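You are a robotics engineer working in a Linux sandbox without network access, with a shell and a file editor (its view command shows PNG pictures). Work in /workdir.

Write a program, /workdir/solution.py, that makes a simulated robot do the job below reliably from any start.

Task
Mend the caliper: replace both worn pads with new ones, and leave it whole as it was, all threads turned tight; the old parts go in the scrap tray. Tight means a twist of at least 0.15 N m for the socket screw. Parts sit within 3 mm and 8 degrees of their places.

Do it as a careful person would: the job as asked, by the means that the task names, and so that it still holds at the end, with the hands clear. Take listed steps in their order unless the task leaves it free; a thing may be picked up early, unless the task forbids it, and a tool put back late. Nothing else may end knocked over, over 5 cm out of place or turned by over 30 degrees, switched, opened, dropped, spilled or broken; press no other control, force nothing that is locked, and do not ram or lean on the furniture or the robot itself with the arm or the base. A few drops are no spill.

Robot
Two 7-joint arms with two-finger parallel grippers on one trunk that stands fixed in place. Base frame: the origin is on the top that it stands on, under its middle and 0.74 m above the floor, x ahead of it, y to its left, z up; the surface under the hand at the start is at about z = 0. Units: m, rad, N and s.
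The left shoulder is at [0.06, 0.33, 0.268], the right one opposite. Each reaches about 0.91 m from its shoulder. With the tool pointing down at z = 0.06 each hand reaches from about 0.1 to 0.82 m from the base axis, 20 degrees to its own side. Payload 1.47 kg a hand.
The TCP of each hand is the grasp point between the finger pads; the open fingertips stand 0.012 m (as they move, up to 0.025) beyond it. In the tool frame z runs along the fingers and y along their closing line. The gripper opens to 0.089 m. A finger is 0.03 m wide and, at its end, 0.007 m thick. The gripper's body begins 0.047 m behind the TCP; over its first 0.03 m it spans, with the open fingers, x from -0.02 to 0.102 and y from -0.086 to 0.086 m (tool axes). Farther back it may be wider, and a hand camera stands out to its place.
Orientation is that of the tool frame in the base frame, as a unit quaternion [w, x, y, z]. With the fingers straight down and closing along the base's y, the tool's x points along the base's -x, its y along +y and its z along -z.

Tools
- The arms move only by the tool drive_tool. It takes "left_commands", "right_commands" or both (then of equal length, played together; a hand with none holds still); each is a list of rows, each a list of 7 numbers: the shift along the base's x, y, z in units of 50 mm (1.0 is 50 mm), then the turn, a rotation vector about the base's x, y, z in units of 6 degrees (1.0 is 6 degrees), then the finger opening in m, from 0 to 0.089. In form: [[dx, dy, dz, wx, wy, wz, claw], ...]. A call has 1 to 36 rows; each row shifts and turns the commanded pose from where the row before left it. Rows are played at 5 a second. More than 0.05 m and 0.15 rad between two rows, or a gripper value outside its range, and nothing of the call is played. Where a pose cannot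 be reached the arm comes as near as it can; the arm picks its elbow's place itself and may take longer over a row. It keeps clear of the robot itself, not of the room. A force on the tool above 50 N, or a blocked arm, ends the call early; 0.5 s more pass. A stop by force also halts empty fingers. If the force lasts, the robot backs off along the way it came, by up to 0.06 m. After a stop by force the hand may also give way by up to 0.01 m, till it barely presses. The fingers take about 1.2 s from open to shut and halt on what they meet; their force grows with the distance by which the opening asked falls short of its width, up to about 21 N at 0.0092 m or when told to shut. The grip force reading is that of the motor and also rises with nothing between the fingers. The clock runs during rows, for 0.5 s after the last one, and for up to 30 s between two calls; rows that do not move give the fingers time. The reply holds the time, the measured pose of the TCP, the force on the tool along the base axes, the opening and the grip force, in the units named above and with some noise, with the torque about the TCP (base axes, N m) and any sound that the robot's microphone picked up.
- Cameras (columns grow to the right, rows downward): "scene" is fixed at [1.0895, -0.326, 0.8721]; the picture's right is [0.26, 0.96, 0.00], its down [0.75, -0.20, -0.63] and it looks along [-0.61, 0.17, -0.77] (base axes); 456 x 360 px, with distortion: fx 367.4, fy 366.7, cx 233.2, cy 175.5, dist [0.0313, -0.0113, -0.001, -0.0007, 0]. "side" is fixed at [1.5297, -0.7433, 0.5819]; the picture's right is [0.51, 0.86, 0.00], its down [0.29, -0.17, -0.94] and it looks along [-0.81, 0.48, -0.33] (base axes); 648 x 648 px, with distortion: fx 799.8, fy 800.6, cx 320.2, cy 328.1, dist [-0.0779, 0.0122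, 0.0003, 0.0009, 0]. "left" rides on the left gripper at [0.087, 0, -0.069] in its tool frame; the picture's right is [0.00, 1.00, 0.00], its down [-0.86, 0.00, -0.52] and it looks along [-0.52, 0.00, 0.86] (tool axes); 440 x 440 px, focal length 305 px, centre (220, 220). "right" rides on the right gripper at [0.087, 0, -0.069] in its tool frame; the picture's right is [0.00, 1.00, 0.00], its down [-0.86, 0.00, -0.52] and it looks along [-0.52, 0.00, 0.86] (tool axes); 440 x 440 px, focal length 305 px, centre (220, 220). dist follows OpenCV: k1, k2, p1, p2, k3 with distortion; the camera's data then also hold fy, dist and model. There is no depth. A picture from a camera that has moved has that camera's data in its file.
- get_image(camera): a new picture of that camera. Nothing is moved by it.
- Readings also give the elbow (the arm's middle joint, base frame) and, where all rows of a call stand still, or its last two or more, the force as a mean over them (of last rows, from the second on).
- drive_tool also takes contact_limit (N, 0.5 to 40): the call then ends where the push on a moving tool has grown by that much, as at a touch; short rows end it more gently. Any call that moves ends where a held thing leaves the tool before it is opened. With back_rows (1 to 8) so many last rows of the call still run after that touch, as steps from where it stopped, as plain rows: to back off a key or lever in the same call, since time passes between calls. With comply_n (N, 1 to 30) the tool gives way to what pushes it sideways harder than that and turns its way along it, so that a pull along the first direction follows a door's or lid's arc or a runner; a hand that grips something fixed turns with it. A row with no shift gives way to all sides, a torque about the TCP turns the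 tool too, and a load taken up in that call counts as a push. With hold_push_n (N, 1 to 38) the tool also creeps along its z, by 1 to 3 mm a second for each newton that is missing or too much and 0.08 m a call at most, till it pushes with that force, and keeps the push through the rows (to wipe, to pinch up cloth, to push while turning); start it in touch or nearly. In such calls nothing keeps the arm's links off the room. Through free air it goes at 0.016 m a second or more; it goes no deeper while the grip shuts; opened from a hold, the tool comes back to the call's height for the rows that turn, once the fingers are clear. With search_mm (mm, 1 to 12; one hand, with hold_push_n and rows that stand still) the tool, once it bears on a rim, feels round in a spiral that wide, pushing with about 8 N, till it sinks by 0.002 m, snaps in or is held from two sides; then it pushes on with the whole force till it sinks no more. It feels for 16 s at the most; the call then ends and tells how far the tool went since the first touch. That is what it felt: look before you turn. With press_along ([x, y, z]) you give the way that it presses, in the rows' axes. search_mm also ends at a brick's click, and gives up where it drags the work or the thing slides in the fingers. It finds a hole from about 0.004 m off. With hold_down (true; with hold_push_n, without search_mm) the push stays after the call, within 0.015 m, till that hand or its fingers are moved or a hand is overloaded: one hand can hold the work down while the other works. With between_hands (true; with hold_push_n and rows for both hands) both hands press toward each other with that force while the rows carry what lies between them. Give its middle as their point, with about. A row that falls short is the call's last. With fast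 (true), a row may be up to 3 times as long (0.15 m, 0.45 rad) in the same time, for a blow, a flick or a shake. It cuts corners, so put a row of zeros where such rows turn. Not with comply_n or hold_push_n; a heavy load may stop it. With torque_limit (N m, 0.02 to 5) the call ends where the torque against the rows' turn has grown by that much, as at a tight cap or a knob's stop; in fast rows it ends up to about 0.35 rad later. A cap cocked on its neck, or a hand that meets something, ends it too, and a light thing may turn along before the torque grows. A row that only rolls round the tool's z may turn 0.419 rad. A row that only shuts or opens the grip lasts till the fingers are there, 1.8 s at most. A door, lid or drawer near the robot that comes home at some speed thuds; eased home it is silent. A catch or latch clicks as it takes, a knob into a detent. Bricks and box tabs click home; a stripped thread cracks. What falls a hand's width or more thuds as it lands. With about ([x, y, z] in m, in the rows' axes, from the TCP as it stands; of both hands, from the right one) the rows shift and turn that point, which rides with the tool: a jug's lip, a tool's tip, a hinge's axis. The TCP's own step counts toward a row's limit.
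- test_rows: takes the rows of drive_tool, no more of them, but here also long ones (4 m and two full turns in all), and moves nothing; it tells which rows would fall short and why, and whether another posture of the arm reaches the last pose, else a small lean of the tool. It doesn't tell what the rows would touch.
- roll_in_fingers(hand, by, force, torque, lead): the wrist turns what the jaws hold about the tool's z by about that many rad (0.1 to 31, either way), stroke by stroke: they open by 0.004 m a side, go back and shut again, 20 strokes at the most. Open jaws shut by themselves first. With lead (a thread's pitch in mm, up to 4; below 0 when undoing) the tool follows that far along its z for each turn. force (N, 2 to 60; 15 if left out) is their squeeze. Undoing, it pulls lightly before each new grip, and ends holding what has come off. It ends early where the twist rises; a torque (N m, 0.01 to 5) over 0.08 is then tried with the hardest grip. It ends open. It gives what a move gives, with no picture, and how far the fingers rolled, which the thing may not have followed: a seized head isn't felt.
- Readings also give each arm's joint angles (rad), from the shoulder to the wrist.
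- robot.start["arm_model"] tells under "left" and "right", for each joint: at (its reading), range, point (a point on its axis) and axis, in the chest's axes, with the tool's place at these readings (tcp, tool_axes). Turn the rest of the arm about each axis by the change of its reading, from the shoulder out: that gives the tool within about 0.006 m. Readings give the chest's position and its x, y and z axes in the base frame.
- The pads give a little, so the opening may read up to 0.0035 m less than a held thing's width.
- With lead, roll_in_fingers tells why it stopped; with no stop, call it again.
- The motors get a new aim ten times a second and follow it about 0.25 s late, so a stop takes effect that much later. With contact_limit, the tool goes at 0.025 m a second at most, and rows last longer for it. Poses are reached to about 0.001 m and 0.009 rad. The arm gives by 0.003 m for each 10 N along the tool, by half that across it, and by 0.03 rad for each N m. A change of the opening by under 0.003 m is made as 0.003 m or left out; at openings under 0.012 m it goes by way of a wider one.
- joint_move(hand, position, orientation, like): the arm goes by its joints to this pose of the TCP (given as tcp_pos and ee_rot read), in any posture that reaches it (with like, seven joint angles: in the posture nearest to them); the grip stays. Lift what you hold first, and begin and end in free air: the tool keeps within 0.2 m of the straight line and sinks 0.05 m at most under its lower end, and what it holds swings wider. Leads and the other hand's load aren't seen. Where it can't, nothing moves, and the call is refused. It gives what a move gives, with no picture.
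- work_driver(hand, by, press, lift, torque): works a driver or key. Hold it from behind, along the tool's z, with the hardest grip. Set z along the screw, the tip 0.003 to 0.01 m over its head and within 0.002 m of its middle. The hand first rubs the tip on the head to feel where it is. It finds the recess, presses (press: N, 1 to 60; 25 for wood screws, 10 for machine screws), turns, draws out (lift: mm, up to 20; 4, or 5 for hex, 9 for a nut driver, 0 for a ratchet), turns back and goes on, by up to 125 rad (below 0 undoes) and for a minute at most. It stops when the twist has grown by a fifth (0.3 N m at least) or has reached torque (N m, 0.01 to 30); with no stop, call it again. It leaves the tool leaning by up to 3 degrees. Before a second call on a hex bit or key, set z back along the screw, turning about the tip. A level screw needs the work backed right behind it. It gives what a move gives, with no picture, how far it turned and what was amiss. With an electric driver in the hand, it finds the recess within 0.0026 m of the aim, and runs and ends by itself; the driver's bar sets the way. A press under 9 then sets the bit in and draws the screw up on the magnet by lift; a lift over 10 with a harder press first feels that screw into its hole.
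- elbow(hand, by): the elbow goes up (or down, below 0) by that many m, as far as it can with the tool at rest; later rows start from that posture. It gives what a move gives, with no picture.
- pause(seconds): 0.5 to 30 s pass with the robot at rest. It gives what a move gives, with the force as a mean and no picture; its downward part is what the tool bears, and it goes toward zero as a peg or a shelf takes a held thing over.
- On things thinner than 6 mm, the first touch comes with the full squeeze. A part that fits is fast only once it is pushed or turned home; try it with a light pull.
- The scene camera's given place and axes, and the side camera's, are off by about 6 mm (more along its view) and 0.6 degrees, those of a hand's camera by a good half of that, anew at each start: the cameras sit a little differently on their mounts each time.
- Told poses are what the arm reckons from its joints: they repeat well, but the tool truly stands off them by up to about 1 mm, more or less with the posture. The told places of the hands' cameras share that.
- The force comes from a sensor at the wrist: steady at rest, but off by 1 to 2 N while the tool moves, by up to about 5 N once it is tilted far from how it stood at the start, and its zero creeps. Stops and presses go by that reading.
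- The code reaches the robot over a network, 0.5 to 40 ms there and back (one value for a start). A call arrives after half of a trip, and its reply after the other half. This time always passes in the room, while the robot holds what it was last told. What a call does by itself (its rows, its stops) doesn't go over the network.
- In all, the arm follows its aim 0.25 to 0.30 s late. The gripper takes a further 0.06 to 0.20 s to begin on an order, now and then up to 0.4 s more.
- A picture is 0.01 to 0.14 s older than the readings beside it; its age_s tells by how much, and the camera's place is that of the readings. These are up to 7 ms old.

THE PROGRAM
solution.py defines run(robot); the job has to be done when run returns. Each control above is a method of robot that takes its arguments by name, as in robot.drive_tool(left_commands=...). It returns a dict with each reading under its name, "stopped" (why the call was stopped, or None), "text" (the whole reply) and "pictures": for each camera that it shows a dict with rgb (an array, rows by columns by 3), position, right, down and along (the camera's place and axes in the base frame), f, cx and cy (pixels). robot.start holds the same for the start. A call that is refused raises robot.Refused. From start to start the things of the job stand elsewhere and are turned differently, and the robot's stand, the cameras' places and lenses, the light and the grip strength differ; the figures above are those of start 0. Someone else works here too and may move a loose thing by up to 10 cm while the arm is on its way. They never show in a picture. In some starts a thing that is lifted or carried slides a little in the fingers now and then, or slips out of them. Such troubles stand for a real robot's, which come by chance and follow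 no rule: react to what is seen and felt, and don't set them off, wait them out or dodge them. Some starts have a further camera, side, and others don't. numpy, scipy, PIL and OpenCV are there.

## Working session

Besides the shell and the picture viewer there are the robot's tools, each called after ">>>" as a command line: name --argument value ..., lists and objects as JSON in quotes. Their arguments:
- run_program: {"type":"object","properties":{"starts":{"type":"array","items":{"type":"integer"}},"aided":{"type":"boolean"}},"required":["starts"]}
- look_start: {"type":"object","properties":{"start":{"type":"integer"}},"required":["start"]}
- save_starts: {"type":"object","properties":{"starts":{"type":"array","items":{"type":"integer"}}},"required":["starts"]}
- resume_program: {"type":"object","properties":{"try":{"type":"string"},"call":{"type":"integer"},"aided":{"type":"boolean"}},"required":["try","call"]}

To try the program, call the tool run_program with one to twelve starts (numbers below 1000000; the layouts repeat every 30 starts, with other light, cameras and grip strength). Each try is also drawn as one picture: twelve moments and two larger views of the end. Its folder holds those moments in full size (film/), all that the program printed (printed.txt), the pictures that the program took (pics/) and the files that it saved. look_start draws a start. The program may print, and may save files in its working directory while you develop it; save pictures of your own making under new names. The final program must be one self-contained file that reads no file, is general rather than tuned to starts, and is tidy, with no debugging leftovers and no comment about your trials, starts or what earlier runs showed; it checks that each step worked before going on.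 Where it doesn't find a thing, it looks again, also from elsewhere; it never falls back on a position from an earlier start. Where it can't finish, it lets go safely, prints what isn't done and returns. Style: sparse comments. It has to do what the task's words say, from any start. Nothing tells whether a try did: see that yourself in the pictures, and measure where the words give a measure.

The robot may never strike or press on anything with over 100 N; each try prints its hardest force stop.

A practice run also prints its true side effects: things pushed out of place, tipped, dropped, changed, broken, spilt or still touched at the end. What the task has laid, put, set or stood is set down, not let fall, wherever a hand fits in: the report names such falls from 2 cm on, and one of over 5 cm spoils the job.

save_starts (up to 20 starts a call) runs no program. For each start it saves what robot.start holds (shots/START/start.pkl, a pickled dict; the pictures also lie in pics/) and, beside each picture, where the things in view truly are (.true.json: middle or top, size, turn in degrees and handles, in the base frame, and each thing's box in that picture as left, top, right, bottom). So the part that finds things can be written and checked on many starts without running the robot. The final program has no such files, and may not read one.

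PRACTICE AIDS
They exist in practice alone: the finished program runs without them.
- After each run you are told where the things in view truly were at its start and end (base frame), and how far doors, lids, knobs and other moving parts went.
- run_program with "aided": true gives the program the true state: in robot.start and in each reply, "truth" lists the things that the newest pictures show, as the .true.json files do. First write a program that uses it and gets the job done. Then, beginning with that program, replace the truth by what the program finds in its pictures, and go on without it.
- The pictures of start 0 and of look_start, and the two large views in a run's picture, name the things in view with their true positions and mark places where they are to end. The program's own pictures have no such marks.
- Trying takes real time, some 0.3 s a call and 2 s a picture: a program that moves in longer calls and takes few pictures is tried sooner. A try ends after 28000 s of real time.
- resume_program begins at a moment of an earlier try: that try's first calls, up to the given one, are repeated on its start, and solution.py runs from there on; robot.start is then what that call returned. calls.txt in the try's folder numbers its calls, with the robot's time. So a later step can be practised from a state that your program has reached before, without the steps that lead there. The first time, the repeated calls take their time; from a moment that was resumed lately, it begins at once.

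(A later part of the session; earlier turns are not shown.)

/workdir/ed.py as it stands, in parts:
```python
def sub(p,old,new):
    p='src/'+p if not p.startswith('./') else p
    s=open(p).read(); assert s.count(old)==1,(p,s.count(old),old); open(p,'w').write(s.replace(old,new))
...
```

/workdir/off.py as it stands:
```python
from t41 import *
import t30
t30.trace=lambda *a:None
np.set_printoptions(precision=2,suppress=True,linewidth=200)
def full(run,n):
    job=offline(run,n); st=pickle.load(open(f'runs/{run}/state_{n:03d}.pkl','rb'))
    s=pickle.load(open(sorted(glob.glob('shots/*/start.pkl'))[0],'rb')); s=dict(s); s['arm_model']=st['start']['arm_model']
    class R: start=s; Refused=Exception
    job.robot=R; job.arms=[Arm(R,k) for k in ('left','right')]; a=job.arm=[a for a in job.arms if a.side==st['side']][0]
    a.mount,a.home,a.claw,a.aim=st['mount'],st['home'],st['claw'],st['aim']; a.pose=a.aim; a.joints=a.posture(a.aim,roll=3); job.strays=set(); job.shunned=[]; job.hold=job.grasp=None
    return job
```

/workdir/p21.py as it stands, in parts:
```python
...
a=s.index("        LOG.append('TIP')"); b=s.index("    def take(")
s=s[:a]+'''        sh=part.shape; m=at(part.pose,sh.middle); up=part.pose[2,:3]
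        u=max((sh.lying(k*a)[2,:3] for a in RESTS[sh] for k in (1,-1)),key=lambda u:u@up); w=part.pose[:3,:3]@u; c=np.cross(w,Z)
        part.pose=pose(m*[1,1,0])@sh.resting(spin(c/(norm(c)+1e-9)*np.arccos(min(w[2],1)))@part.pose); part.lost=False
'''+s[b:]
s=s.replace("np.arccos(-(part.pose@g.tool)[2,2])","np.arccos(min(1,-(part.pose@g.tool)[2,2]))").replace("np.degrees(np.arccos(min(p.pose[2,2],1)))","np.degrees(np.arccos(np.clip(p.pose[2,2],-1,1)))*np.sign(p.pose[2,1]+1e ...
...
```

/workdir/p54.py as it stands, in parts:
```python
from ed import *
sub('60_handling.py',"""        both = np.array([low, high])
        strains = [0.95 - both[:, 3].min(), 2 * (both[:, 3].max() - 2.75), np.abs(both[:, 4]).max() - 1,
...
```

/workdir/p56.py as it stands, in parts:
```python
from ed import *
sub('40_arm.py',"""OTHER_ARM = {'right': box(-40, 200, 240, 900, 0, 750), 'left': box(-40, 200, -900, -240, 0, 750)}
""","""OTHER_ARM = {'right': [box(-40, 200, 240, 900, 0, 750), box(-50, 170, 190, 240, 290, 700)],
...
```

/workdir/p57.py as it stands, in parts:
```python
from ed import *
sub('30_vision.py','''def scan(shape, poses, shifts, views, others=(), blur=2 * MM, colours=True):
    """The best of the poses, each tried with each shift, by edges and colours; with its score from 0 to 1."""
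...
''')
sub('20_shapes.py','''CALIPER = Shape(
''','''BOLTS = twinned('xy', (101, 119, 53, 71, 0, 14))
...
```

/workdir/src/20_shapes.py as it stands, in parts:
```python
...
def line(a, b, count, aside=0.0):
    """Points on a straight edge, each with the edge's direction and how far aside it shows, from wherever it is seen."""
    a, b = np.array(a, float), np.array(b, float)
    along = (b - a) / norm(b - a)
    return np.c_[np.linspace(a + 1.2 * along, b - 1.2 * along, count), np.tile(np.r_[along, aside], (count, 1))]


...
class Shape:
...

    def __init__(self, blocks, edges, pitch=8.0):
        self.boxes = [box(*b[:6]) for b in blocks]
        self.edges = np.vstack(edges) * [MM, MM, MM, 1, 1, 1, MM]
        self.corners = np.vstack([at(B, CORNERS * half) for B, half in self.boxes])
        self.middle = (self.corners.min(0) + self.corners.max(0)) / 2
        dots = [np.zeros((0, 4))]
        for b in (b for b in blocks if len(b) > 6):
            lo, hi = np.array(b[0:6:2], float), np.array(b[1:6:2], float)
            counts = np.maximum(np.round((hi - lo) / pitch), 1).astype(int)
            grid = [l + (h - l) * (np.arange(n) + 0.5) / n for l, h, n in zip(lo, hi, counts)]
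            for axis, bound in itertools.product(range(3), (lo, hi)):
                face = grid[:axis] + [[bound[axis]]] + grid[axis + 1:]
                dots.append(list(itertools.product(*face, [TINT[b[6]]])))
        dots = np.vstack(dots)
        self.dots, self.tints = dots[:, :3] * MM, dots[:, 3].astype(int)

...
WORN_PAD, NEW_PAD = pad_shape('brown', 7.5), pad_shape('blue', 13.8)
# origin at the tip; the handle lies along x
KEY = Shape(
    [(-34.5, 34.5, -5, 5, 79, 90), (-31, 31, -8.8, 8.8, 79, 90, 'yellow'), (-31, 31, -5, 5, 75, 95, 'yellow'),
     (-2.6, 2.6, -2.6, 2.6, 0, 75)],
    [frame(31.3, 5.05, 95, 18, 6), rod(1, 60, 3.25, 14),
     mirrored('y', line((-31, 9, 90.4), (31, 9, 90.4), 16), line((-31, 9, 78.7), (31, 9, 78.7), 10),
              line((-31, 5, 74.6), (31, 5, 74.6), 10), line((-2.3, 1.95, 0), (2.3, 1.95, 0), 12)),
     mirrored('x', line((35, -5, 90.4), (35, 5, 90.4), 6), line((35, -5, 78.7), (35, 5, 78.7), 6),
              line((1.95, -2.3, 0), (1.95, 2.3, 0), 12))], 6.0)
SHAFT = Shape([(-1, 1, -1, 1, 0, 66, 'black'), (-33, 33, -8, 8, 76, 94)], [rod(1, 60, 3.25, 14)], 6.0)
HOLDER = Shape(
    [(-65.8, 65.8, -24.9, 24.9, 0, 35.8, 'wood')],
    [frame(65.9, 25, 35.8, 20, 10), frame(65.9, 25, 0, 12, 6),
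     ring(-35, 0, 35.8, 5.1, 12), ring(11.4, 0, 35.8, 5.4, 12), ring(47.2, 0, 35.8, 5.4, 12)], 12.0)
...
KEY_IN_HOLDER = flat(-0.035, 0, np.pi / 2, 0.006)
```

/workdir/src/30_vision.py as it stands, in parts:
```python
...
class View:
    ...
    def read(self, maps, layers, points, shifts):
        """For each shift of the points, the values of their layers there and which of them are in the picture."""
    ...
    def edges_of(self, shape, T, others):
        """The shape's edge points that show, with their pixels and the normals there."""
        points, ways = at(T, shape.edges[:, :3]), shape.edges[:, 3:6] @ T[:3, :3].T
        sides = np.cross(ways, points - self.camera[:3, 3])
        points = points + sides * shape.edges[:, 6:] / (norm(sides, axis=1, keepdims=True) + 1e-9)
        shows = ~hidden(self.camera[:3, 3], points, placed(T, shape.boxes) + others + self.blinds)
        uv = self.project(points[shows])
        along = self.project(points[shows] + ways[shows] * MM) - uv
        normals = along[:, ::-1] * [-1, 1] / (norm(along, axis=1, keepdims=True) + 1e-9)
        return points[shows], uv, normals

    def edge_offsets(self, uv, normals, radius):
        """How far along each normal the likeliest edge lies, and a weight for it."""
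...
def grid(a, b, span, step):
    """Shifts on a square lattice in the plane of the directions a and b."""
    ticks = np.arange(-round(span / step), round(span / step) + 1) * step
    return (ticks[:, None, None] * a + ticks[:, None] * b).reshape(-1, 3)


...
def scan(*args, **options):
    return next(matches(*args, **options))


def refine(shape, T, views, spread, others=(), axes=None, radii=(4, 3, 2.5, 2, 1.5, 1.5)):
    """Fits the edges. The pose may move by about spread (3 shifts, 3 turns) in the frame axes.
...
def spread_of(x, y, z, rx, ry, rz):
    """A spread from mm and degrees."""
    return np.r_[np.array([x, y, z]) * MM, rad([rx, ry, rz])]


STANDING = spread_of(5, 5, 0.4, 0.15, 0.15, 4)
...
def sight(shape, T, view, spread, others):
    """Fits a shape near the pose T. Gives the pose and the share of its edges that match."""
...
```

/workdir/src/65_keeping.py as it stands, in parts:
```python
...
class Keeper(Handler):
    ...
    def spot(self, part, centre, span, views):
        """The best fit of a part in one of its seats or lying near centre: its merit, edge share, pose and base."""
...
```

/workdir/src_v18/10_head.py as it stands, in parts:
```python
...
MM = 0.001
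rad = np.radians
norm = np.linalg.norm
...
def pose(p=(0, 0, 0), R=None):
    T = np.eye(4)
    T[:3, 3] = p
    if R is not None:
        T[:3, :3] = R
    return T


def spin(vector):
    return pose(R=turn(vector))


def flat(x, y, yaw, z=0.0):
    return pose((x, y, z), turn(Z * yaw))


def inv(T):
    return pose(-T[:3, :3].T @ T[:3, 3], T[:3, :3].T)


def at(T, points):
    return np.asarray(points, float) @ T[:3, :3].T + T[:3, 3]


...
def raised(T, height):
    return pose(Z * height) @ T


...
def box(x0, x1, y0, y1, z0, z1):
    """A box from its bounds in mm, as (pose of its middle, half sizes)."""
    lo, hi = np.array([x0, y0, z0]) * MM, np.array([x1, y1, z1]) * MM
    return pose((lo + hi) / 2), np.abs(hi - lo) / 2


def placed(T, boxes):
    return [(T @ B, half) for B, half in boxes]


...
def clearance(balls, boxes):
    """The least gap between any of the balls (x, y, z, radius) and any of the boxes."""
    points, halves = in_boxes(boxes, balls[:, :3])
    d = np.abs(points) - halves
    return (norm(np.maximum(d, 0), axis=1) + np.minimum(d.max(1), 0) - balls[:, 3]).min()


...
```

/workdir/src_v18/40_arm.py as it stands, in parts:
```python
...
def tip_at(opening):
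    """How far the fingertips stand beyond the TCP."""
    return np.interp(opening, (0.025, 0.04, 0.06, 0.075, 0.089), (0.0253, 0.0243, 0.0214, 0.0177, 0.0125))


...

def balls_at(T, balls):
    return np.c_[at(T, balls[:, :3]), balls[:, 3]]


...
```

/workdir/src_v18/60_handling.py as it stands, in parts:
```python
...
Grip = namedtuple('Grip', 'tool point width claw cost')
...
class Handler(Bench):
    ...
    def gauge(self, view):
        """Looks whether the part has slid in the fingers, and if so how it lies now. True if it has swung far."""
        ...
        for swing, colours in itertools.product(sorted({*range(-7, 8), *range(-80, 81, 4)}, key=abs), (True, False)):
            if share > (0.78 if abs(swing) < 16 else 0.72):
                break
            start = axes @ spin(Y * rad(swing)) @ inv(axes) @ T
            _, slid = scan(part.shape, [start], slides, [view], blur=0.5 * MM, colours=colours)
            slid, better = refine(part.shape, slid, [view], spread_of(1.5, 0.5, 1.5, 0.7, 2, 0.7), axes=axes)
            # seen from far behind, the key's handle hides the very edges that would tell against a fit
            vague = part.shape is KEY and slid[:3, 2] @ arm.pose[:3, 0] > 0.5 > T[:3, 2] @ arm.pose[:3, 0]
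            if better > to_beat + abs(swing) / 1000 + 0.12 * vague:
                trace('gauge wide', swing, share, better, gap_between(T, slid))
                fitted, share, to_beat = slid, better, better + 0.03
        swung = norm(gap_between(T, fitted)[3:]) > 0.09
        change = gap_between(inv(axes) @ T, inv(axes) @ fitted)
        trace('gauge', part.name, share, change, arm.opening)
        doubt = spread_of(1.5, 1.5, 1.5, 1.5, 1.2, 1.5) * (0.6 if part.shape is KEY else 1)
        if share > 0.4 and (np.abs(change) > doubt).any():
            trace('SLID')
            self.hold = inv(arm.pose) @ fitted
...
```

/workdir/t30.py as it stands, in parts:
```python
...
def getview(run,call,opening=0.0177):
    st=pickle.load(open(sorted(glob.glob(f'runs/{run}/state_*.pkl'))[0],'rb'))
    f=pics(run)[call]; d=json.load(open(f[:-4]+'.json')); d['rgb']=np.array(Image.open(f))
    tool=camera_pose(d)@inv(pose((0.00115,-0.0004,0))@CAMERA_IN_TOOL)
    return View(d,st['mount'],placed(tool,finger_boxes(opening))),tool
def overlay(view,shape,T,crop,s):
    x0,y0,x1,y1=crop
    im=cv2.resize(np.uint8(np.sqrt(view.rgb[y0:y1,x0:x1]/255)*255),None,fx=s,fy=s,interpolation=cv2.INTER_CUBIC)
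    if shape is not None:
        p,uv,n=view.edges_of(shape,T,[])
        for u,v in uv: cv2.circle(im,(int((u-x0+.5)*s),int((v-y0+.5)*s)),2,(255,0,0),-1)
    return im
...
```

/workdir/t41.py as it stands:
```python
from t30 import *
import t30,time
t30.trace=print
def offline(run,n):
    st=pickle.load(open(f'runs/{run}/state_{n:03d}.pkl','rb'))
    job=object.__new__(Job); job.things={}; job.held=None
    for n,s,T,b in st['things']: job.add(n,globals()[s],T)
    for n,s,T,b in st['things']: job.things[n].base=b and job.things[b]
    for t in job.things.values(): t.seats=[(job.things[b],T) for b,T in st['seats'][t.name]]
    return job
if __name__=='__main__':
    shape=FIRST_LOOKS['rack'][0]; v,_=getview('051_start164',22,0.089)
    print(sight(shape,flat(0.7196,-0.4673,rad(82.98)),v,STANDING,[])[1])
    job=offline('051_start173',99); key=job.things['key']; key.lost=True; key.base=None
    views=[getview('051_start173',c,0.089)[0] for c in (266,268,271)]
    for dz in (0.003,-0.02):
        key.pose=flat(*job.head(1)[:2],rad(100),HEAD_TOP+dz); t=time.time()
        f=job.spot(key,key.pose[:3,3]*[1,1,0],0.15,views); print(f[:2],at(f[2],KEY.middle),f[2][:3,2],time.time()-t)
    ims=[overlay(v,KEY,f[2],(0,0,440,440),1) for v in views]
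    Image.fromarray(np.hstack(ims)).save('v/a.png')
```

View /workdir/v/a.png

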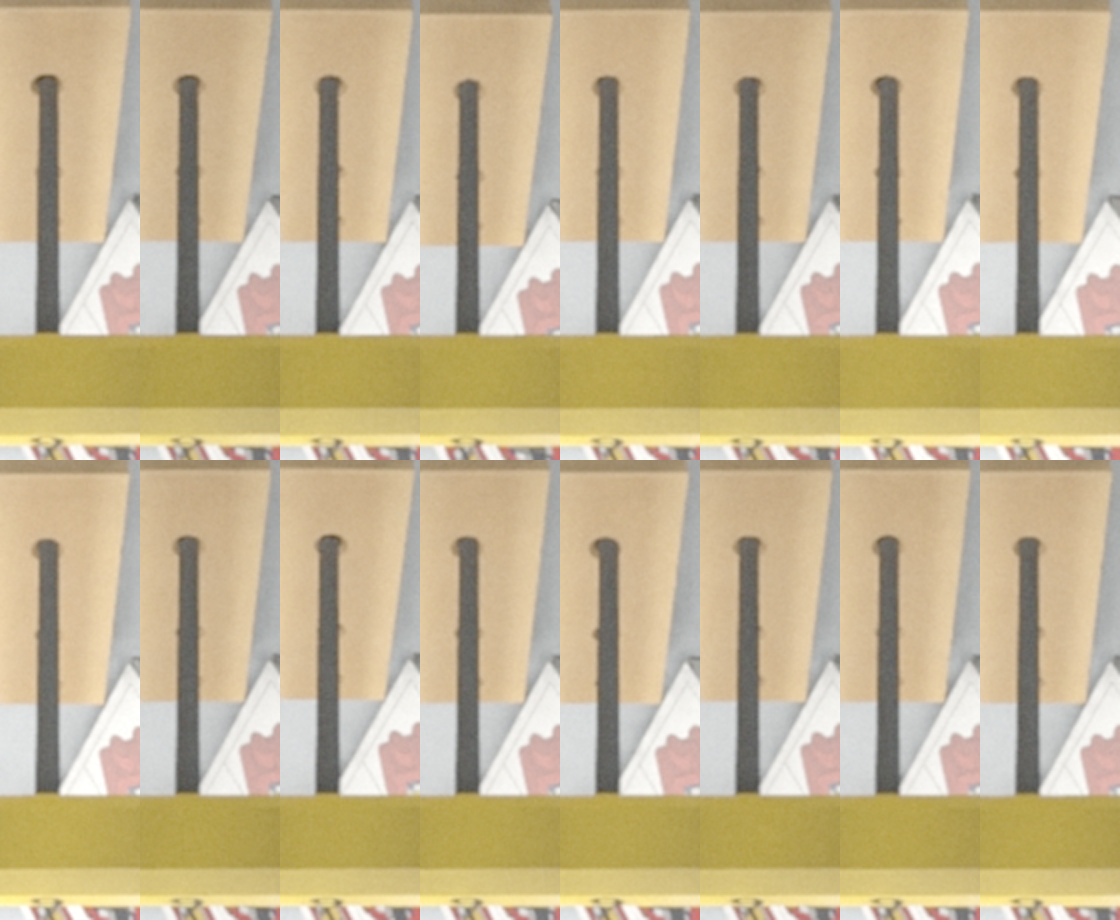

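```bash
cd /workdir && cat > t80.py <<'EOF'
from off import *
run='084_start314'; ims=[]
for c in (776,790,953,1331,1821):
    v,tool=getview(run,c,0.07)
    H,sh=sight(HOLDER,flat(0.574,-0.474,rad(104.5)),v,STANDING,[])
    T=raised(H@KEY_IN_HOLDER,0.049); across=tool[:3,1]
    along = np.cross(across, Z) / norm(np.cross(across, Z))
    axes = pose(at(T, Z*0.085), np.c_[along, across, np.cross(along, across)])
    f,s=refine(KEY, T, [v], spread_of(0.4, 0.3, 1.5, 0.4, 1, 0.4), axes=axes); print(c,'first',round(s,2),at(inv(tool)@T,Z*0.085)*1000)
    slides = np.vstack([grid(along, Z, 0.0075, 0.75 * MM) + (across * y - Z * z) * MM for y in (0, -0.6, 0.6) for z in (3, 18)])
    res=[]
    for swing in range(-24,25,4):
        start = axes @ spin(Y * rad(swing)) @ inv(axes) @ T
        sc, slid = scan(KEY, [start], slides, [v], blur=0.5 * MM)
        slid, better = refine(KEY, slid, [v], spread_of(1.5, 0.5, 1.5, 0.7, 2, 0.7), axes=axes)
        _, direct = refine(KEY, start, [v], spread_of(1.5, 0.5, 1.5, 0.7, 2, 0.7), axes=axes)
        res.append((better,slid))
        if c in (776,953): print('  ',swing,round(sc,2),round(better,2),round(direct,2),at(inv(axes)@slid,[Z*0,Z*0.085])[:,::2].ravel()*1000)
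    ims+=[overlay(v,KEY,f,(130,130,310,360),2)]
Image.fromarray(np.hstack(ims[:4])).save('v/a.png')
EOF
python3 t80.py
```

```text
776 first 0.47 [-26.6   -0.76  24.24]
   -24 0.59 0.59 0.28 [ 23.6  -83.25  -4.7   -3.1 ]
   -20 0.62 0.56 0.48 [ 24.24 -84.    -3.26  -3.57]
   -16 0.62 0.58 0.54 [ 23.15 -84.11  -3.74  -3.48]
   -12 0.58 0.56 0.54 [ 23.13 -84.86  -2.64  -3.87]
   -8 0.58 0.4 0.56 [ 19.69 -88.89   1.21  -5.92]
   -4 0.6 0.5 0.56 [  5.83 -89.3    0.64  -4.46]
   0 0.65 0.65 0.46 [  3.73 -87.5    3.15  -2.5 ]
   4 0.62 0.65 0.45 [  3.58 -87.47   3.03  -2.47]
   8 0.63 0.49 0.38 [ -3.81 -89.7    8.38  -5.58]
   12 0.67 0.51 0.37 [-20.64 -85.73  -5.07  -2.17]
   16 0.63 0.49 0.26 [-20.78 -85.7   -0.15  -3.24]
   20 0.61 0.48 0.34 [-21.27 -85.45   8.16  -5.71]
   24 0.56 0.3 0.31 [-25.95 -83.97   6.73  -5.5 ]
790 first 0.61 [-27.72  -0.35  27.66]
953 first 0.63 [-25.63  -0.28  21.88]
   -24 0.58 0.61 0.43 [ 22.67 -81.98  -4.97  -1.61]
   -20 0.61 0.6 0.41 [ 22.04 -82.22  -4.99  -1.64]
   -16 0.6 0.59 0.4 [ 20.91 -82.39  -5.42  -1.57]
   -12 0.56 0.55 0.53 [ 19.75 -82.6   -5.79  -1.53]
   -8 0.55 0.53 0.61 [ 23.51 -83.73  -1.85  -2.6 ]
   -4 0.57 0.57 0.65 [  9.63 -86.32   5.96  -1.4 ]
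   0 0.63 0.63 0.64 [  1.18 -85.5    1.13  -0.5 ]
   4 0.6 0.62 0.64 [  1.56 -85.77   2.04  -0.78]
   8 0.62 0.49 0.64 [ -5.48 -87.75   7.4   -3.74]
   12 0.67 0.54 0.46 [-22.08 -83.88  -6.18  -0.38]
   16 0.61 0.56 0.42 [-22.03 -83.94  -3.8   -0.93]
   20 0.62 0.48 0.36 [-22.73 -83.55   6.9   -3.88]
   24 0.55 0.47 0.27 [-23.08 -83.25   8.7   -4.42]
1331 first 0.63 [-25.97  -0.79  20.94]
1821 first 0.65 [-28.04  -0.79  22.53]
```

View /workdir/v/a.png

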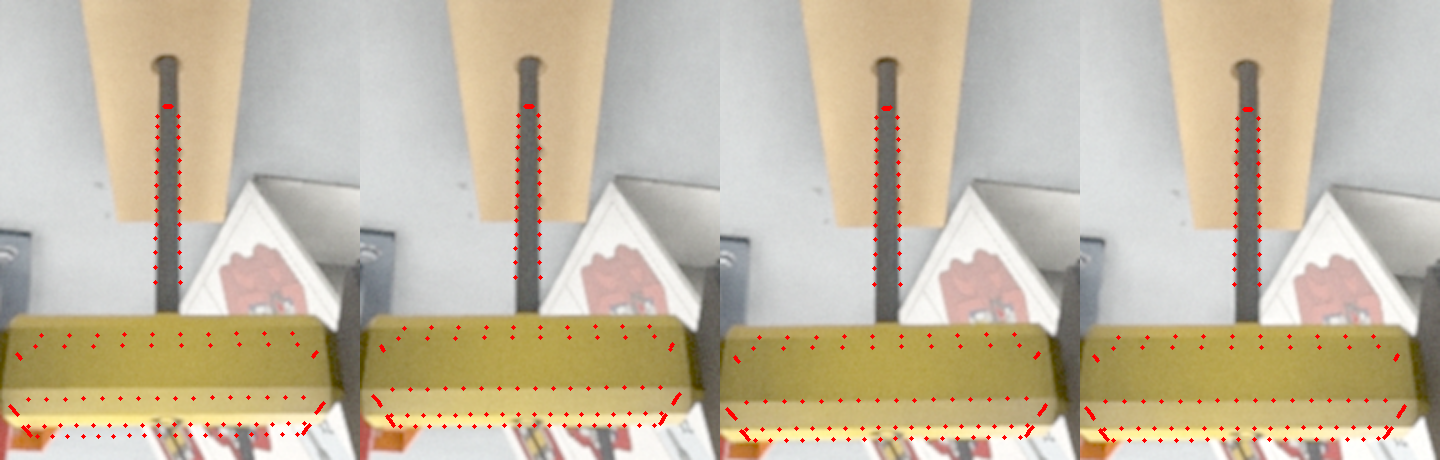

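```bash
cd /workdir && cat > t81.py <<'EOF'
from off import *
run='084_start314'; ims=[]
job=full(run,340); job.decoys=[]
key=job.things['key']; key.base=None; key.lost=True
for n,t in list(job.things.items()):
    if n!='key': t.pose=pose((0,2,0))@t.pose
views=[getview(run,c,0.089)[0] for c in (758,760,762)]
v,tool=getview(run,772,0.07)
g=job.spot(key,tool[:3,3]*[1,1,0],0.084,views); print(g[:2],at(g[2],Z*0.085),g[2][:3,2])
hold=inv(raised(tool,-0.052))@g[2]
job.held=key; job.hold=hold; job.grasp=Grip(inv(hold),Z*0.085,0.07,0.079,0); job.arm.opening=0.069
t30.trace=lambda *a:print('    ',*[np.round(x*1000,1) if isinstance(x,np.ndarray) else round(x,2) if isinstance(x,float) else x for x in a])
show=lambda:print(at(job.hold,Z*0.085)*1000,np.degrees(np.arctan2(-job.hold[0,2],-job.hold[2,2])).round(1))
show()
for c in (772,776,785,790,953):
    v,tool=getview(run,c,0.07); job.arm.pose=tool; t=time.time()
    job.gauge(v); print(c,round(time.time()-t,1),end=' '); show()
    ims+=[overlay(v,KEY,tool@job.hold,(130,130,310,380),2)]
Image.fromarray(np.hstack(ims[:4])).save('v/a.png')
EOF
python3 t81.py
```

```text
(np.float64(1.5085843359082092), np.float64(0.7346534653465346)) [0.48 0.12 0.01] [-0.66  0.75 -0.  ]
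[-11.26  -0.66   9.6 ] 26.0
     gauge wide 0 0.32 0.65 [  3.2  -4.5 -21.9  25.5  16.6  -1.7]
     gauge key 0.65 [ -5.4   0.5 -21.9  -4.3 -30.1  -1.5] 0.07
     SLID
772 1.1 [-26.25  -0.33  22.98] 24.3
     gauge wide 0 0.46 0.64 [-1.2  4.6 -3.4 11.2  5.8  0.3]
     gauge key 0.64 [  4.8   0.2  -3.4   3.3 -12.1   0.3] 0.07
     SLID
776 1.1 [-28.27  -0.46  27.65] 23.6
     gauge key 0.63 [ 0.1  0.   0.  -0.  -0.9  0.7] 0.07
785 1.1 [-28.27  -0.46  27.65] 23.6
     gauge key 0.61 [ 0.2  0.1  0.1  0.1 -2.5  1.3] 0.07
790 1.1 [-28.27  -0.46  27.65] 23.6
     gauge wide 0 0.4 0.63 [ 1.1 -3.3  3.9  6.8 -4.5  4.5]
     gauge wide -3 0.63 0.66 [ 1.1 -3.6  4.1 12.9 -3.1  4. ]
     gauge key 0.66 [ -3.8  -0.3   4.1  -5.7 -12.    4.1] 0.07
     SLID
953 1.1 [-25.52  -0.28  21.98] 22.9
```

View /workdir/v/a.png

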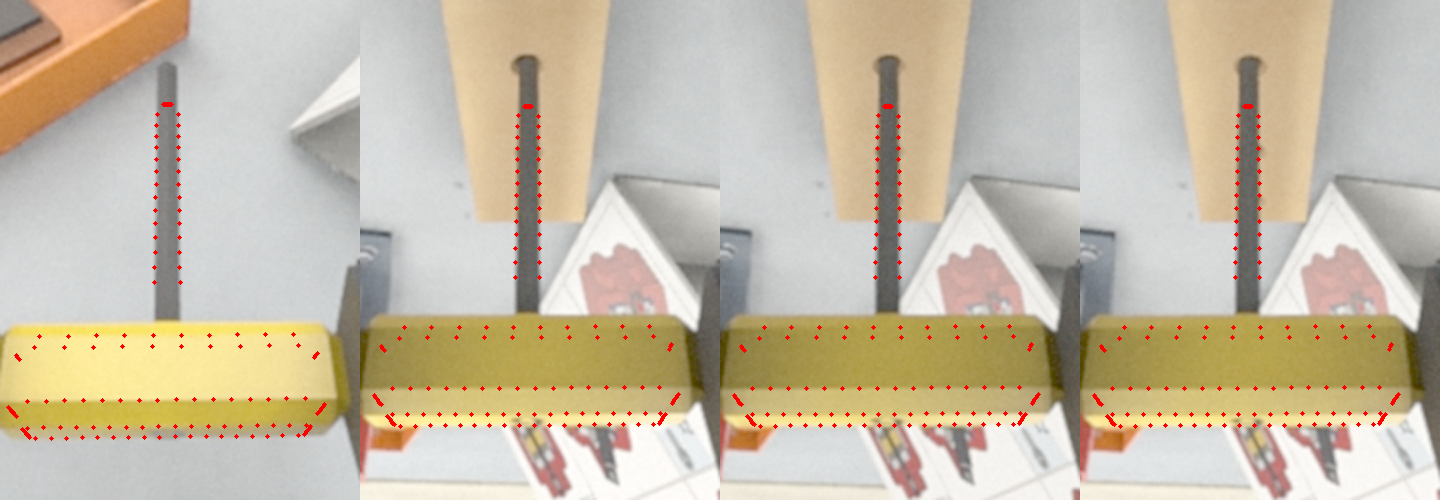

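```bash
cd /workdir && cat > p58.py <<'EOF'
from ed import *
sub('40_arm.py','''def balls_at(T, balls):
''','''def gripped(shape, hold, opening):
    """Whether a shape at that pose in the tool frame reaches in between the finger pads."""
    points = grid(X, Z, 0.012, 0.003) + Z * (tip_at(opening) - 0.013)
    return clearance(np.c_[points, np.full(len(points), 2 * MM)], placed(hold, shape.boxes)) < 0


def balls_at(T, balls):
''')
sub('60_handling.py','''            if better > to_beat + abs(swing) / 1000 + 0.12 * vague:
''','''            if better > to_beat + abs(swing) / 1000 + 0.12 * vague and gripped(part.shape, inv(arm.pose) @ slid, arm.opening):
''')
EOF
python3 p58.py; cat >> t81.py <<'EOF'
for c in (772,776):
    v,tool=getview(run,c,0.07); T=tool@hold; across=tool[:3,1]
    along = np.cross(across, Z) / norm(np.cross(across, Z))
    axes = pose(at(T, Z*0.085), np.c_[along, across, np.cross(along, across)])
    slides = np.vstack([grid(along, Z, 0.0075, 0.75 * MM) + (across * y - Z * z) * MM for y in (0, -0.6, 0.6) for z in (3,)])
    for swing in range(-12,17,2):
        start = axes @ spin(Y * rad(swing)) @ inv(axes) @ T; o=[]
        for col in (True,False):
            sc, slid = scan(KEY, [start], slides, [v], blur=0.5 * MM,colours=col)
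            slid, better = refine(KEY, slid, [v], spread_of(1.5, 0.5, 1.5, 0.7, 2, 0.7), axes=axes)
            o+=[round(sc,2),round(better,2),at(inv(axes)@slid,[Z*0,Z*0.085])[:,::2].ravel()*1000]
        print('  ',swing,*o)
EOF
python3 t81.py
```

```text
(np.float64(1.5085843359082092), np.float64(0.7346534653465346)) [0.48 0.12 0.01] [-0.66  0.75 -0.  ]
[-11.26  -0.66   9.6 ] 26.0
     gauge wide 1 0.32 0.56 [  0.8  -2.2   0.2 -22.3 -19.   -1.7]
     gauge wide -28 0.56 0.68 [ -5.8   6.  -40.8 379.2 327.7   1.4]
     gauge key 0.68 [   8.3    0.2  -40.8   -3.5 -501.1    3.9] 0.07
     SLID
772 1.2 [-10.28  -0.07  11.46] -2.7
     gauge wide 0 0.36 0.7 [-0.5  1.9 -2.5  3.8  4.  -4.2]
     gauge key 0.7 [ 1.9  0.1 -2.5  3.1 -4.6 -4.2] 0.07
     SLID
776 1.3 [-10.64  -0.01  14.55] -3.0
     gauge key 0.71 [ 0.3 -0.   0.2  0.4 -3.8  0.3] 0.07
785 1.3 [-10.64  -0.01  14.55] -3.0
     gauge key 0.71 [  0.9  -0.    0.6   0.1 -11.7  -0.1] 0.07
790 1.3 [-10.64  -0.01  14.55] -3.0
     gauge wide 0 0.37 0.71 [ 0.5 -0.9  3.5 13.7 -2.8  3.1]
     gauge key 0.71 [ -1.   -0.3   3.5  -5.6 -12.8   3.2] 0.07
     SLID
953 1.3 [-9.99  0.02 10.99] -3.7
   -12 0.61 0.54 [-87.82 -37.61  -6.78 -11.99] 0.4 0.51 [-87.29 -21.69  -3.56  -7.05]
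   -10 0.61 0.54 [-87.9  -35.82  -6.62 -10.93] 0.4 0.55 [-87.52  -9.54  -2.69  -4.1 ]
   -8 0.6 0.54 [-88.12 -35.36  -6.68 -11.03] 0.42 0.59 [-87.32  -6.04  -2.39  -2.64]
   -6 0.6 0.43 [-89.85 -14.99  -5.35  -5.76] 0.45 0.6 [-87.23  -5.64  -2.3   -2.33]
   -4 0.63 0.6 [-87.25  -4.1   -2.28  -1.92] 0.52 0.6 [-87.25  -4.1   -2.28  -1.92]
   -2 0.66 0.6 [-87.28  -4.06  -2.3   -2.04] 0.56 0.6 [-87.28  -4.06  -2.3   -2.04]
   0 0.67 0.47 [-87.09   0.29  -2.1   -1.14] 0.56 0.47 [-87.17   0.2   -2.19  -1.77]
   2 0.68 0.55 [-87.21   0.22  -2.25  -2.42] 0.59 0.53 [-87.17   0.28  -2.22  -2.45]
   4 0.67 0.58 [-87.34   0.09  -2.4   -3.21] 0.5 0.42 [-86.66   5.42  -1.83   0.1 ]
   6 0.67 0.5 [-89.7   -2.1   -5.32 -12.39] 0.45 0.5 [-89.7   -2.1   -5.32 -12.39]
   8 0.72 0.67 [-89.07   3.46  -5.18 -10.23] 0.55 0.67 [-89.07   3.46  -5.18 -10.23]
   10 0.74 0.67 [-89.17   3.33  -5.36 -10.85] 0.59 0.67 [-89.17   3.33  -5.36 -10.85]
   12 0.69 0.63 [-88.5    6.81  -4.92  -8.67] 0.49 0.63 [-88.5    6.81  -4.92  -8.67]
   14 0.65 0.57 [-88.04   9.15  -4.53  -6.7 ] 0.4 0.61 [-86.83  15.15  -3.41  -1.15]
   16 0.64 0.63 [-88.48   6.99  -5.01  -9.04] 0.39 0.63 [-88.48   6.99  -5.01  -9.04]
   -12 0.57 0.38 [ 21.19 -92.09   6.78  -8.32] 0.38 0.38 [ 22.41 -87.89   8.19  -4.08]
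   -10 0.56 0.49 [ 19.12 -90.3    7.04  -6.16] 0.41 0.46 [ 16.65 -88.09   4.68  -3.94]
   -8 0.55 0.42 [ 17.04 -92.82   7.66  -8.34] 0.41 0.43 [ 17.79 -89.15   8.68  -4.65]
   -6 0.55 0.52 [  3.35 -89.94   4.07  -4.94] 0.42 0.49 [  3.27 -89.87   3.9   -4.88]
   -4 0.6 0.54 [  3.09 -90.     4.26  -5.01] 0.48 0.58 [  1.77 -89.91   3.87  -4.93]
   -2 0.62 0.56 [  2.5  -90.47   5.65  -5.53] 0.5 0.6 [  1.49 -90.05   4.3   -5.09]
   0 0.64 0.69 [ -3.52 -89.56   2.86  -4.8 ] 0.52 0.7 [ -3.59 -89.48   2.56  -4.71]
   2 0.67 0.69 [ -3.52 -89.56   2.86  -4.8 ] 0.58 0.7 [ -3.6  -89.49   2.62  -4.72]
   4 0.69 0.68 [ -3.21 -89.88   3.92  -5.18] 0.56 0.68 [ -3.21 -89.88   3.92  -5.18]
   6 0.64 0.59 [ -1.68 -91.74  10.19  -7.57] 0.46 0.59 [ -1.68 -91.74  10.19  -7.57]
   8 0.64 0.62 [ -8.88 -90.78   8.6   -7.59] 0.51 0.62 [ -8.88 -90.78   8.6   -7.59]
   10 0.66 0.61 [ -7.87 -91.05   9.61  -7.86] 0.55 0.59 [-11.48 -90.18   6.66  -7.14]
   12 0.62 0.63 [ -8.68 -90.87   9.24  -7.78] 0.49 0.65 [-15.29 -89.25   3.39  -6.33]
   14 0.57 0.62 [ -9.69 -90.63   8.72  -7.64] 0.42 0.64 [-14.61 -89.44   4.15  -6.53]
   16 0.54 0.6 [-10.28 -90.49   8.63  -7.62] 0.42 0.62 [-29.4  -85.8   -7.    -3.81]
```

View /workdir/v/a.png

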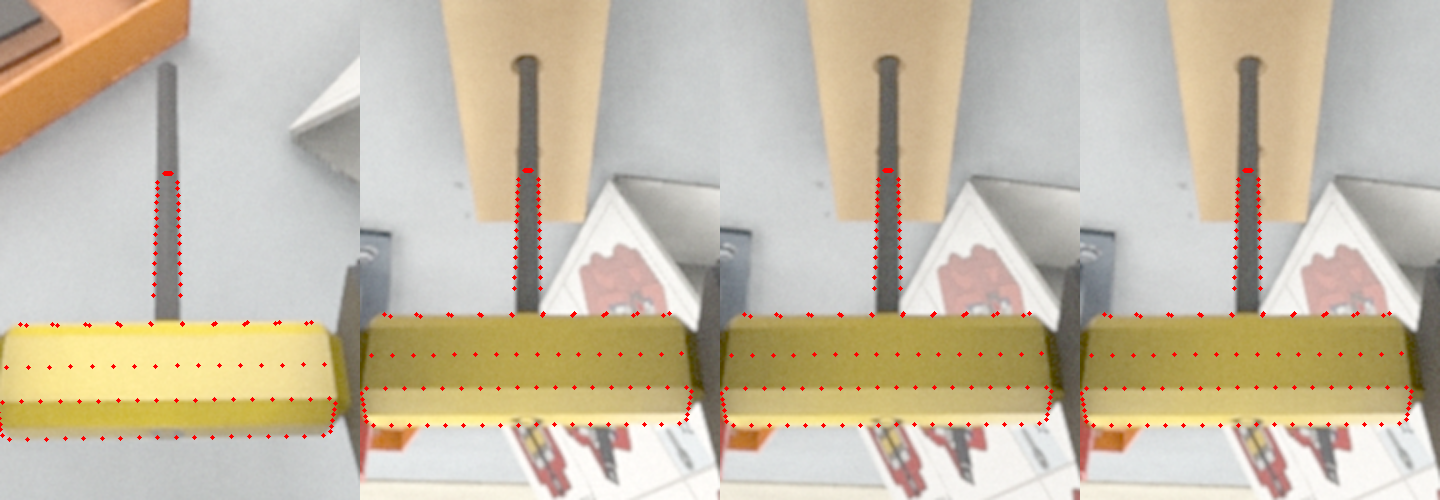

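```bash
cd /workdir && python3 - <<'EOF'
s=open('t81.py').read()
s=s[:s.index("for c in (772,776):\n    v,tool=getview(run,c,0.07); T=")]
open('t81.py','w').write(s)
open('t82.py','w').write(s[:s.index("for c in (772,776,785")]+'''
for c in (772,776):
    v,tool=getview(run,c,0.07); T=tool@hold
    f,s=refine(KEY,T,[v],spread_of(2,2,2,2,2,2),axes=pose(at(T,Z*0.085)),radii=(6,6,5,4,3,2.5,2,1.5,1.5)); print(s,at(inv(tool)@f,Z*0.085)*1000,at(inv(tool)@f,Z*0)*1000,at(hold,Z*0)*1000)
    ims+=[np.hstack([overlay(v,KEY,P,(115,150,315,365),3) for P in (T,f)])]
Image.fromarray(np.vstack(ims)).save('v/a.png')
''')
EOF
python3 t82.py; grep -h -B1 -A6 "take key 0.07" runs/0[78]*/log.txt | grep "gauge key" | cut -c1-110 | sed 's/  */ /g' | head -40
```

```text
(np.float64(1.5085843359082092), np.float64(0.7346534653465346)) [0.48 0.12 0.01] [-0.66  0.75 -0.  ]
[-11.26  -0.66   9.6 ] 26.0
0.5658914728682171 [-12.41   0.04  12.6 ] [27.11 -0.23 87.86] [25.99 -1.14 86.01]
0.3769230769230769 [-11.94  -0.7    9.58] [31.02 -0.62 82.92] [25.99 -1.14 86.01]
[190 364s] gauge key 0.6356 [-0.2 0. 5. 1.6 76. -0.4] 0.0701
[453 776s] gauge key 0.5984 [-0.3 -0. 2.7 -0.7 43.8 -0.6] 0.0699
[322 620s] gauge key 0.5378 [ 0.2 -0.2 -3.1 -0.3 7.4 5.5] 0.0699
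[289 624s] gauge key 0.5983 [ 0.3 0.3 1.1 -3.3 15.7 -1.8] 0.0701
[474 878s] gauge key 0.6694 [-0.6 0.7 4.3 -0.5 73.5 -2. ] 0.07
[581 1086s] gauge key 0.6885 [ 0.9 0.1 -2.2 -4.2 45.3 -0.8] 0.07
[699 1314s] gauge key 0.8661 [ 1.1 0.4 6. 1. -72.5 0.7] 0.07
[59 93s] gauge key 0.8837 [ 0.6 0.3 5.8 1.3 -68.8 -0.6] 0.0701
[628 1140s] gauge key 0.7946 [ 1.7 0.3 -1.4 -2.3 16. 0.9] 0.0701
[684 1235s] gauge key 0.7898 [ 0. -0.4 2.4 0.1 44.8 5.5] 0.0701
[57 100s] gauge key 0.6879 [ 0.1 0.3 -0. 23. -3.3 -6.1] 0.0704
[404 486s] gauge key 0.7723 [ 0.1 -0.1 5.1 -1.1 -53.8 -0.9] 0.07
[797 978s] gauge key 0.7573 [ -0.1 -0.1 5.4 -0.5 -52.7 -0.1] 0.07
[1087 1331s] gauge key 0.7476 [ -0.2 0.3 6. 0.5 -56.7 0.9] 0.07
[1621 1926s] gauge key 0.7184 [ -0.2 0.2 5.1 1. -55.5 1. ] 0.07
[2698 3140s] gauge key 0.7185 [-0.6 -0.1 -0.1 -0.2 3.1 0.7] 0.07
[458 892s] gauge key 0.6174 [-0.2 0. 0.1 -0.2 -2.2 0.7] 0.0701
[423 821s] gauge key 0.8047 [-0.5 -0. 0.7 -0.7 -4.5 1.5] 0.07
[97 201s] gauge key 0.7015 [-0.5 0.2 0.6 -0.8 -4.6 1.2] 0.07
[95 190s] gauge key 0.6434 [ 5.2 -0.2 -32.7 0.6 -396.5 -2. ] 0.0699
[291 545s] gauge key 0.7389 [ -0.6 -0.2 -0.4 0.2 -17.3 2.6] 0.0699
[324 619s] gauge key 0.5948 [-0.4 -0.2 0.6 1.3 -5.8 0.7] 0.0699
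[721 1384s] gauge key 0.6179 [-0.6 0.2 2. 1.5 33.5 0.3] 0.0699
[511 1005s] gauge key 0.8992 [ 0.1 -0. 0.4 0.4 -8.3 -1.3] 0.0699
```

View /workdir/v/a.png

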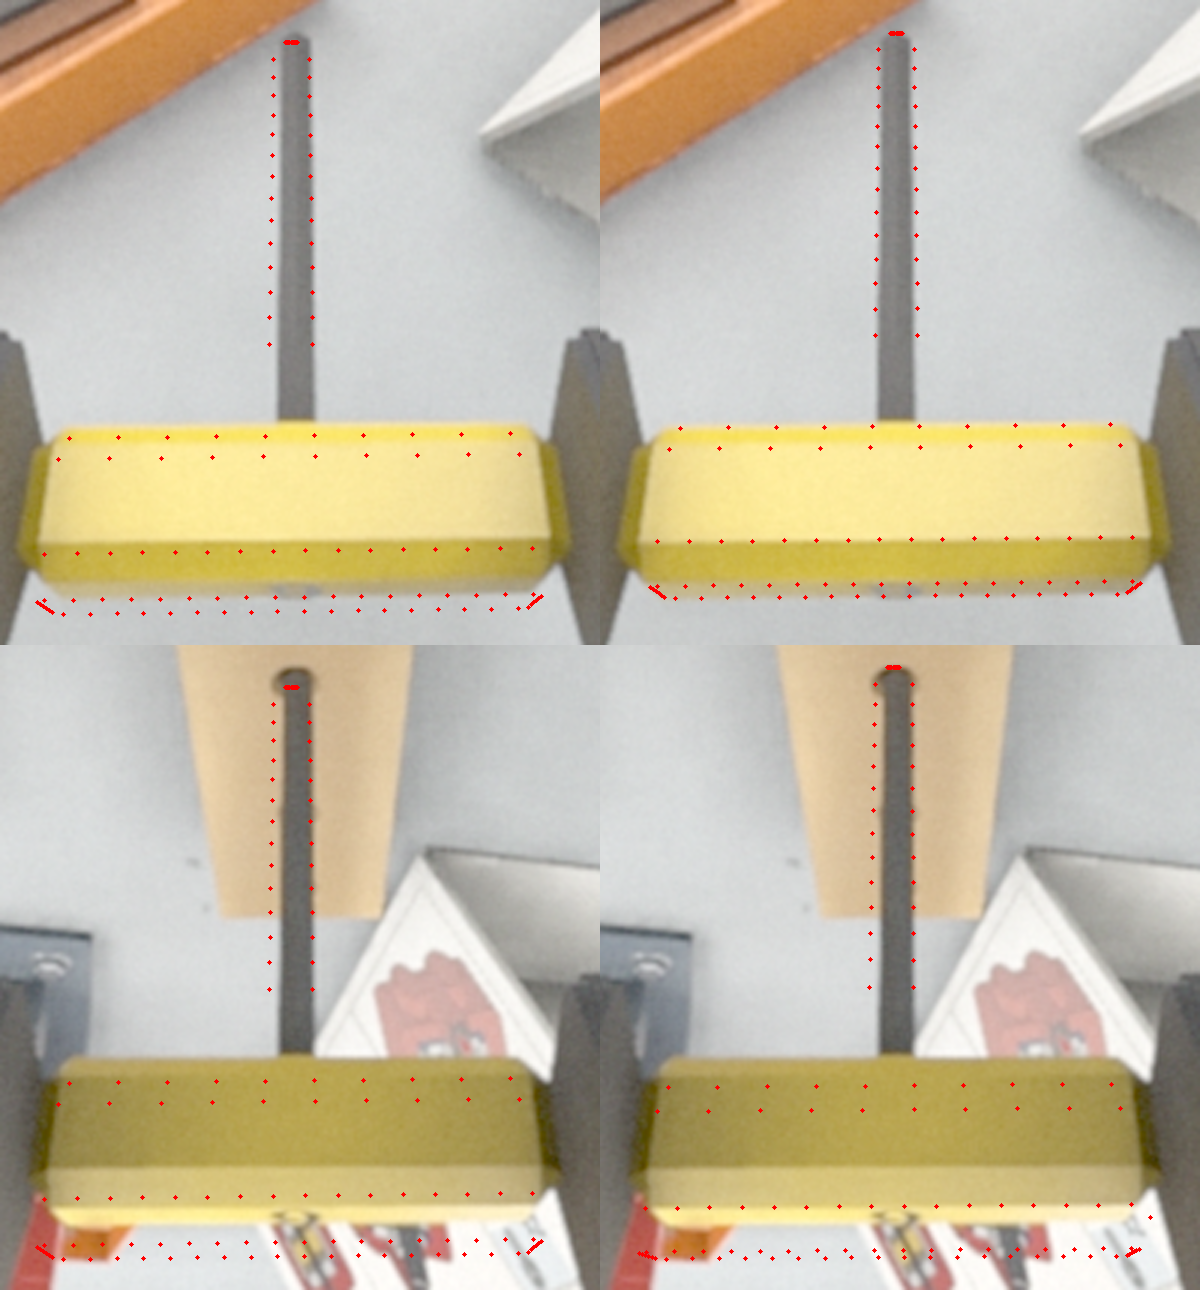

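```bash
cd /workdir && cat > p59.py <<'EOF'
from ed import *
sub('20_shapes.py',"""    def __init__(self, blocks, edges, pitch=8.0):
        self.boxes = [box(*b[:6]) for b in blocks]
""","""    def __init__(self, blocks, edges, pitch=8.0, flats=1.0):
        self.boxes, self.section = [box(*b[:6]) for b in blocks], np.diag([flats, 1, 1])
""")
sub('20_shapes.py',"""              line((1.95, -2.3, 0), (1.95, 2.3, 0), 12))], 6.0)""","""              line((1.95, -2.3, 0), (1.95, 2.3, 0), 12))], 6.0, 0.86)""")
sub('20_shapes.py',"# origin at the tip; the handle lies along x\n","# origin at the tip; the handle lies along x, across the shaft's flats\n")
sub('30_vision.py',"""        points = points + sides * shape.edges[:, 6:] / (norm(sides, axis=1, keepdims=True) + 1e-9)
""","""        sides *= shape.edges[:, 6:] / (norm(sides, axis=1, keepdims=True) + 1e-9)
        points = points + sides @ (T[:3, :3] @ shape.section @ T[:3, :3].T)
""")
EOF
python3 p59.py; python3 t81.py; cat >> t82.py <<'EOF'
for c,dz in ((772,0),(776,-0.0045),(953,-0.002)):
    v,tool=getview(run,c,0.07); T=tool@hold
    if c==772: f,s=refine(KEY,T,[v],spread_of(2,2,2,2,2,2),axes=pose(at(T,Z*0.085)),radii=(6,6,5,4,3,2.5,2,1.5,1.5)); h=inv(tool)@f
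    else:
        _,T=scan(KEY,[tool@h],grid(tool[:3,0],tool[:3,2],0.005,0.0005),[v],blur=0.0005)
        f,s=refine(KEY,T,[v],spread_of(2,2,2,2,2,2),axes=pose(at(T,Z*0.085)),radii=(6,5,4,3,2.5,2,1.5,1.5))
    p,uv,n=v.edges_of(KEY,f,[]); o,w=v.edge_offsets(uv,n,3); q=np.round(at(inv(f),p)*1000,1); G={}
    for a,oo,ww,nn in zip(q,o,w,n):
        k=('shaft',np.sign(a[0])) if 0.5<a[2]<70 else ('end',a[0],a[2]) if abs(a[0])>31 else ('tip',a[0]) if a[2]<0.5 else (a[1],a[2])
        G.setdefault(k,[]).append((*(oo*nn),ww))
    print(c,round(s,2),at(inv(tool)@f,Z*0.085)*1000,at(inv(tool)@f,Z*0)*1000)
    for k,x in G.items(): print('  ',*k,len(x),np.median(x,0))
EOF
python3 t82.py | tail -42
```

```text
(np.float64(1.5649720355515426), np.float64(0.7782178217821782)) [0.48 0.12 0.01] [-0.66  0.75 -0.  ]
[-11.23  -0.6    9.6 ] 26.0
     gauge wide 0 0.39 0.65 [  0.8  -2.1   0.2 -10.8 -11.4  -2. ]
     gauge wide 1 0.65 0.73 [  0.9  -2.1   0.1 -16.9 -17.6  -1.1]
     gauge key 0.73 [-2.2  0.7  0.1 -2.1 24.3 -1.2] 0.07
     SLID
772 0.5 [-12.02   0.02  12.4 ] 27.4
     gauge wide 0 0.47 0.79 [ -0.1  -0.6  -2.4 -15.    1.   -1.5]
     gauge key 0.79 [-0.5  0.3 -2.4  4.1 14.4 -1.5] 0.07
     SLID
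776 0.1 [-11.67  -0.08  14.92] 28.2
     gauge key 0.8 [ 0.1  0.  -0.   0.4  0.3  0.8] 0.07
785 0.0 [-11.67  -0.08  14.92] 28.2
     gauge key 0.78 [ 0.3 -0.   0.  -0.  -2.2  1. ] 0.07
790 0.0 [-11.67  -0.08  14.92] 28.2
     gauge wide 0 0.5 0.76 [ 0.9 -1.8  3.1  8.6 -5.2 -0.6]
     gauge wide -1 0.76 0.79 [ 0.4  0.3  2.9 24.  -1.   1.7]
     gauge key 0.79 [  0.2  -0.4   2.9  -6.  -23.3   1.8] 0.07
     SLID
953 0.1 [-11.26   0.02  11.45] 26.9
   5.0 95.0 18 [-0.01 -0.99  1.  ]
   end -31.3 95.0 6 [-0.13  0.18  1.  ]
   shaft -1.0 14 [0.62 0.01 1.  ]
   shaft 1.0 14 [-0.21  0.    1.  ]
   9.0 90.4 16 [0.   0.06 1.  ]
   9.0 78.7 10 [-0.   -0.41  0.42]
   5.0 74.6 10 [0.   0.58 1.  ]
   tip -1.1 1 [-0.    0.01  1.  ]
   tip -0.9 1 [ 0.   -0.04  1.  ]
   tip -0.7 1 [ 0.   -0.07  1.  ]
   tip -0.5 1 [ 0.   -0.09  1.  ]
   tip -0.3 1 [ 0.  -0.1  1. ]
   tip -0.1 1 [ 0.  -0.1  1. ]
   tip 0.1 1 [ 0.   -0.08  1.  ]
   tip 0.3 1 [ 0.   -0.09  1.  ]
   tip 0.5 1 [ 0.   -0.07  1.  ]
   tip 0.7 1 [ 0.   -0.05  1.  ]
   tip 0.9 1 [ 0.   -0.01  1.  ]
   tip 1.1 1 [-0.    0.02  1.  ]
953 0.76 [-10.61   0.13  11.06] [29.08 -0.55 86.22]
   -5.0 95.0 18 [0.   0.23 1.  ]
   end 31.3 95.0 6 [-0.23 -0.33  1.  ]
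   5.1 95.0 5 [-0.02 -1.26  1.  ]
   5.0 95.0 13 [-0.02 -1.29  1.  ]
   end -31.3 95.0 6 [-0.07  0.11  1.  ]
   shaft -1.0 14 [0.67 0.   1.  ]
   shaft 1.0 14 [-0.27  0.    1.  ]
   9.0 90.4 16 [0.   0.01 1.  ]
   9.0 78.7 10 [-0.   -0.24  0.44]
   5.0 74.6 10 [0.01 0.7  1.  ]
   tip -1.1 1 [0.   0.14 1.  ]
   tip -0.9 1 [0.   0.05 1.  ]
   tip -0.7 1 [-0. -0.  1.]
   tip -0.5 1 [-0.   -0.04  1.  ]
   tip -0.3 1 [-0.   -0.08  1.  ]
   tip -0.1 1 [-0.  -0.1  1. ]
   tip 0.1 1 [-0.   -0.12  1.  ]
   tip 0.3 1 [-0.   -0.12  1.  ]
   tip 0.5 1 [-0.   -0.12  1.  ]
   tip 0.7 1 [-0.  -0.1  1. ]
   tip 0.9 1 [-0.   -0.07  1.  ]
   tip 1.1 1 [-0.   -0.04  1.  ]
```

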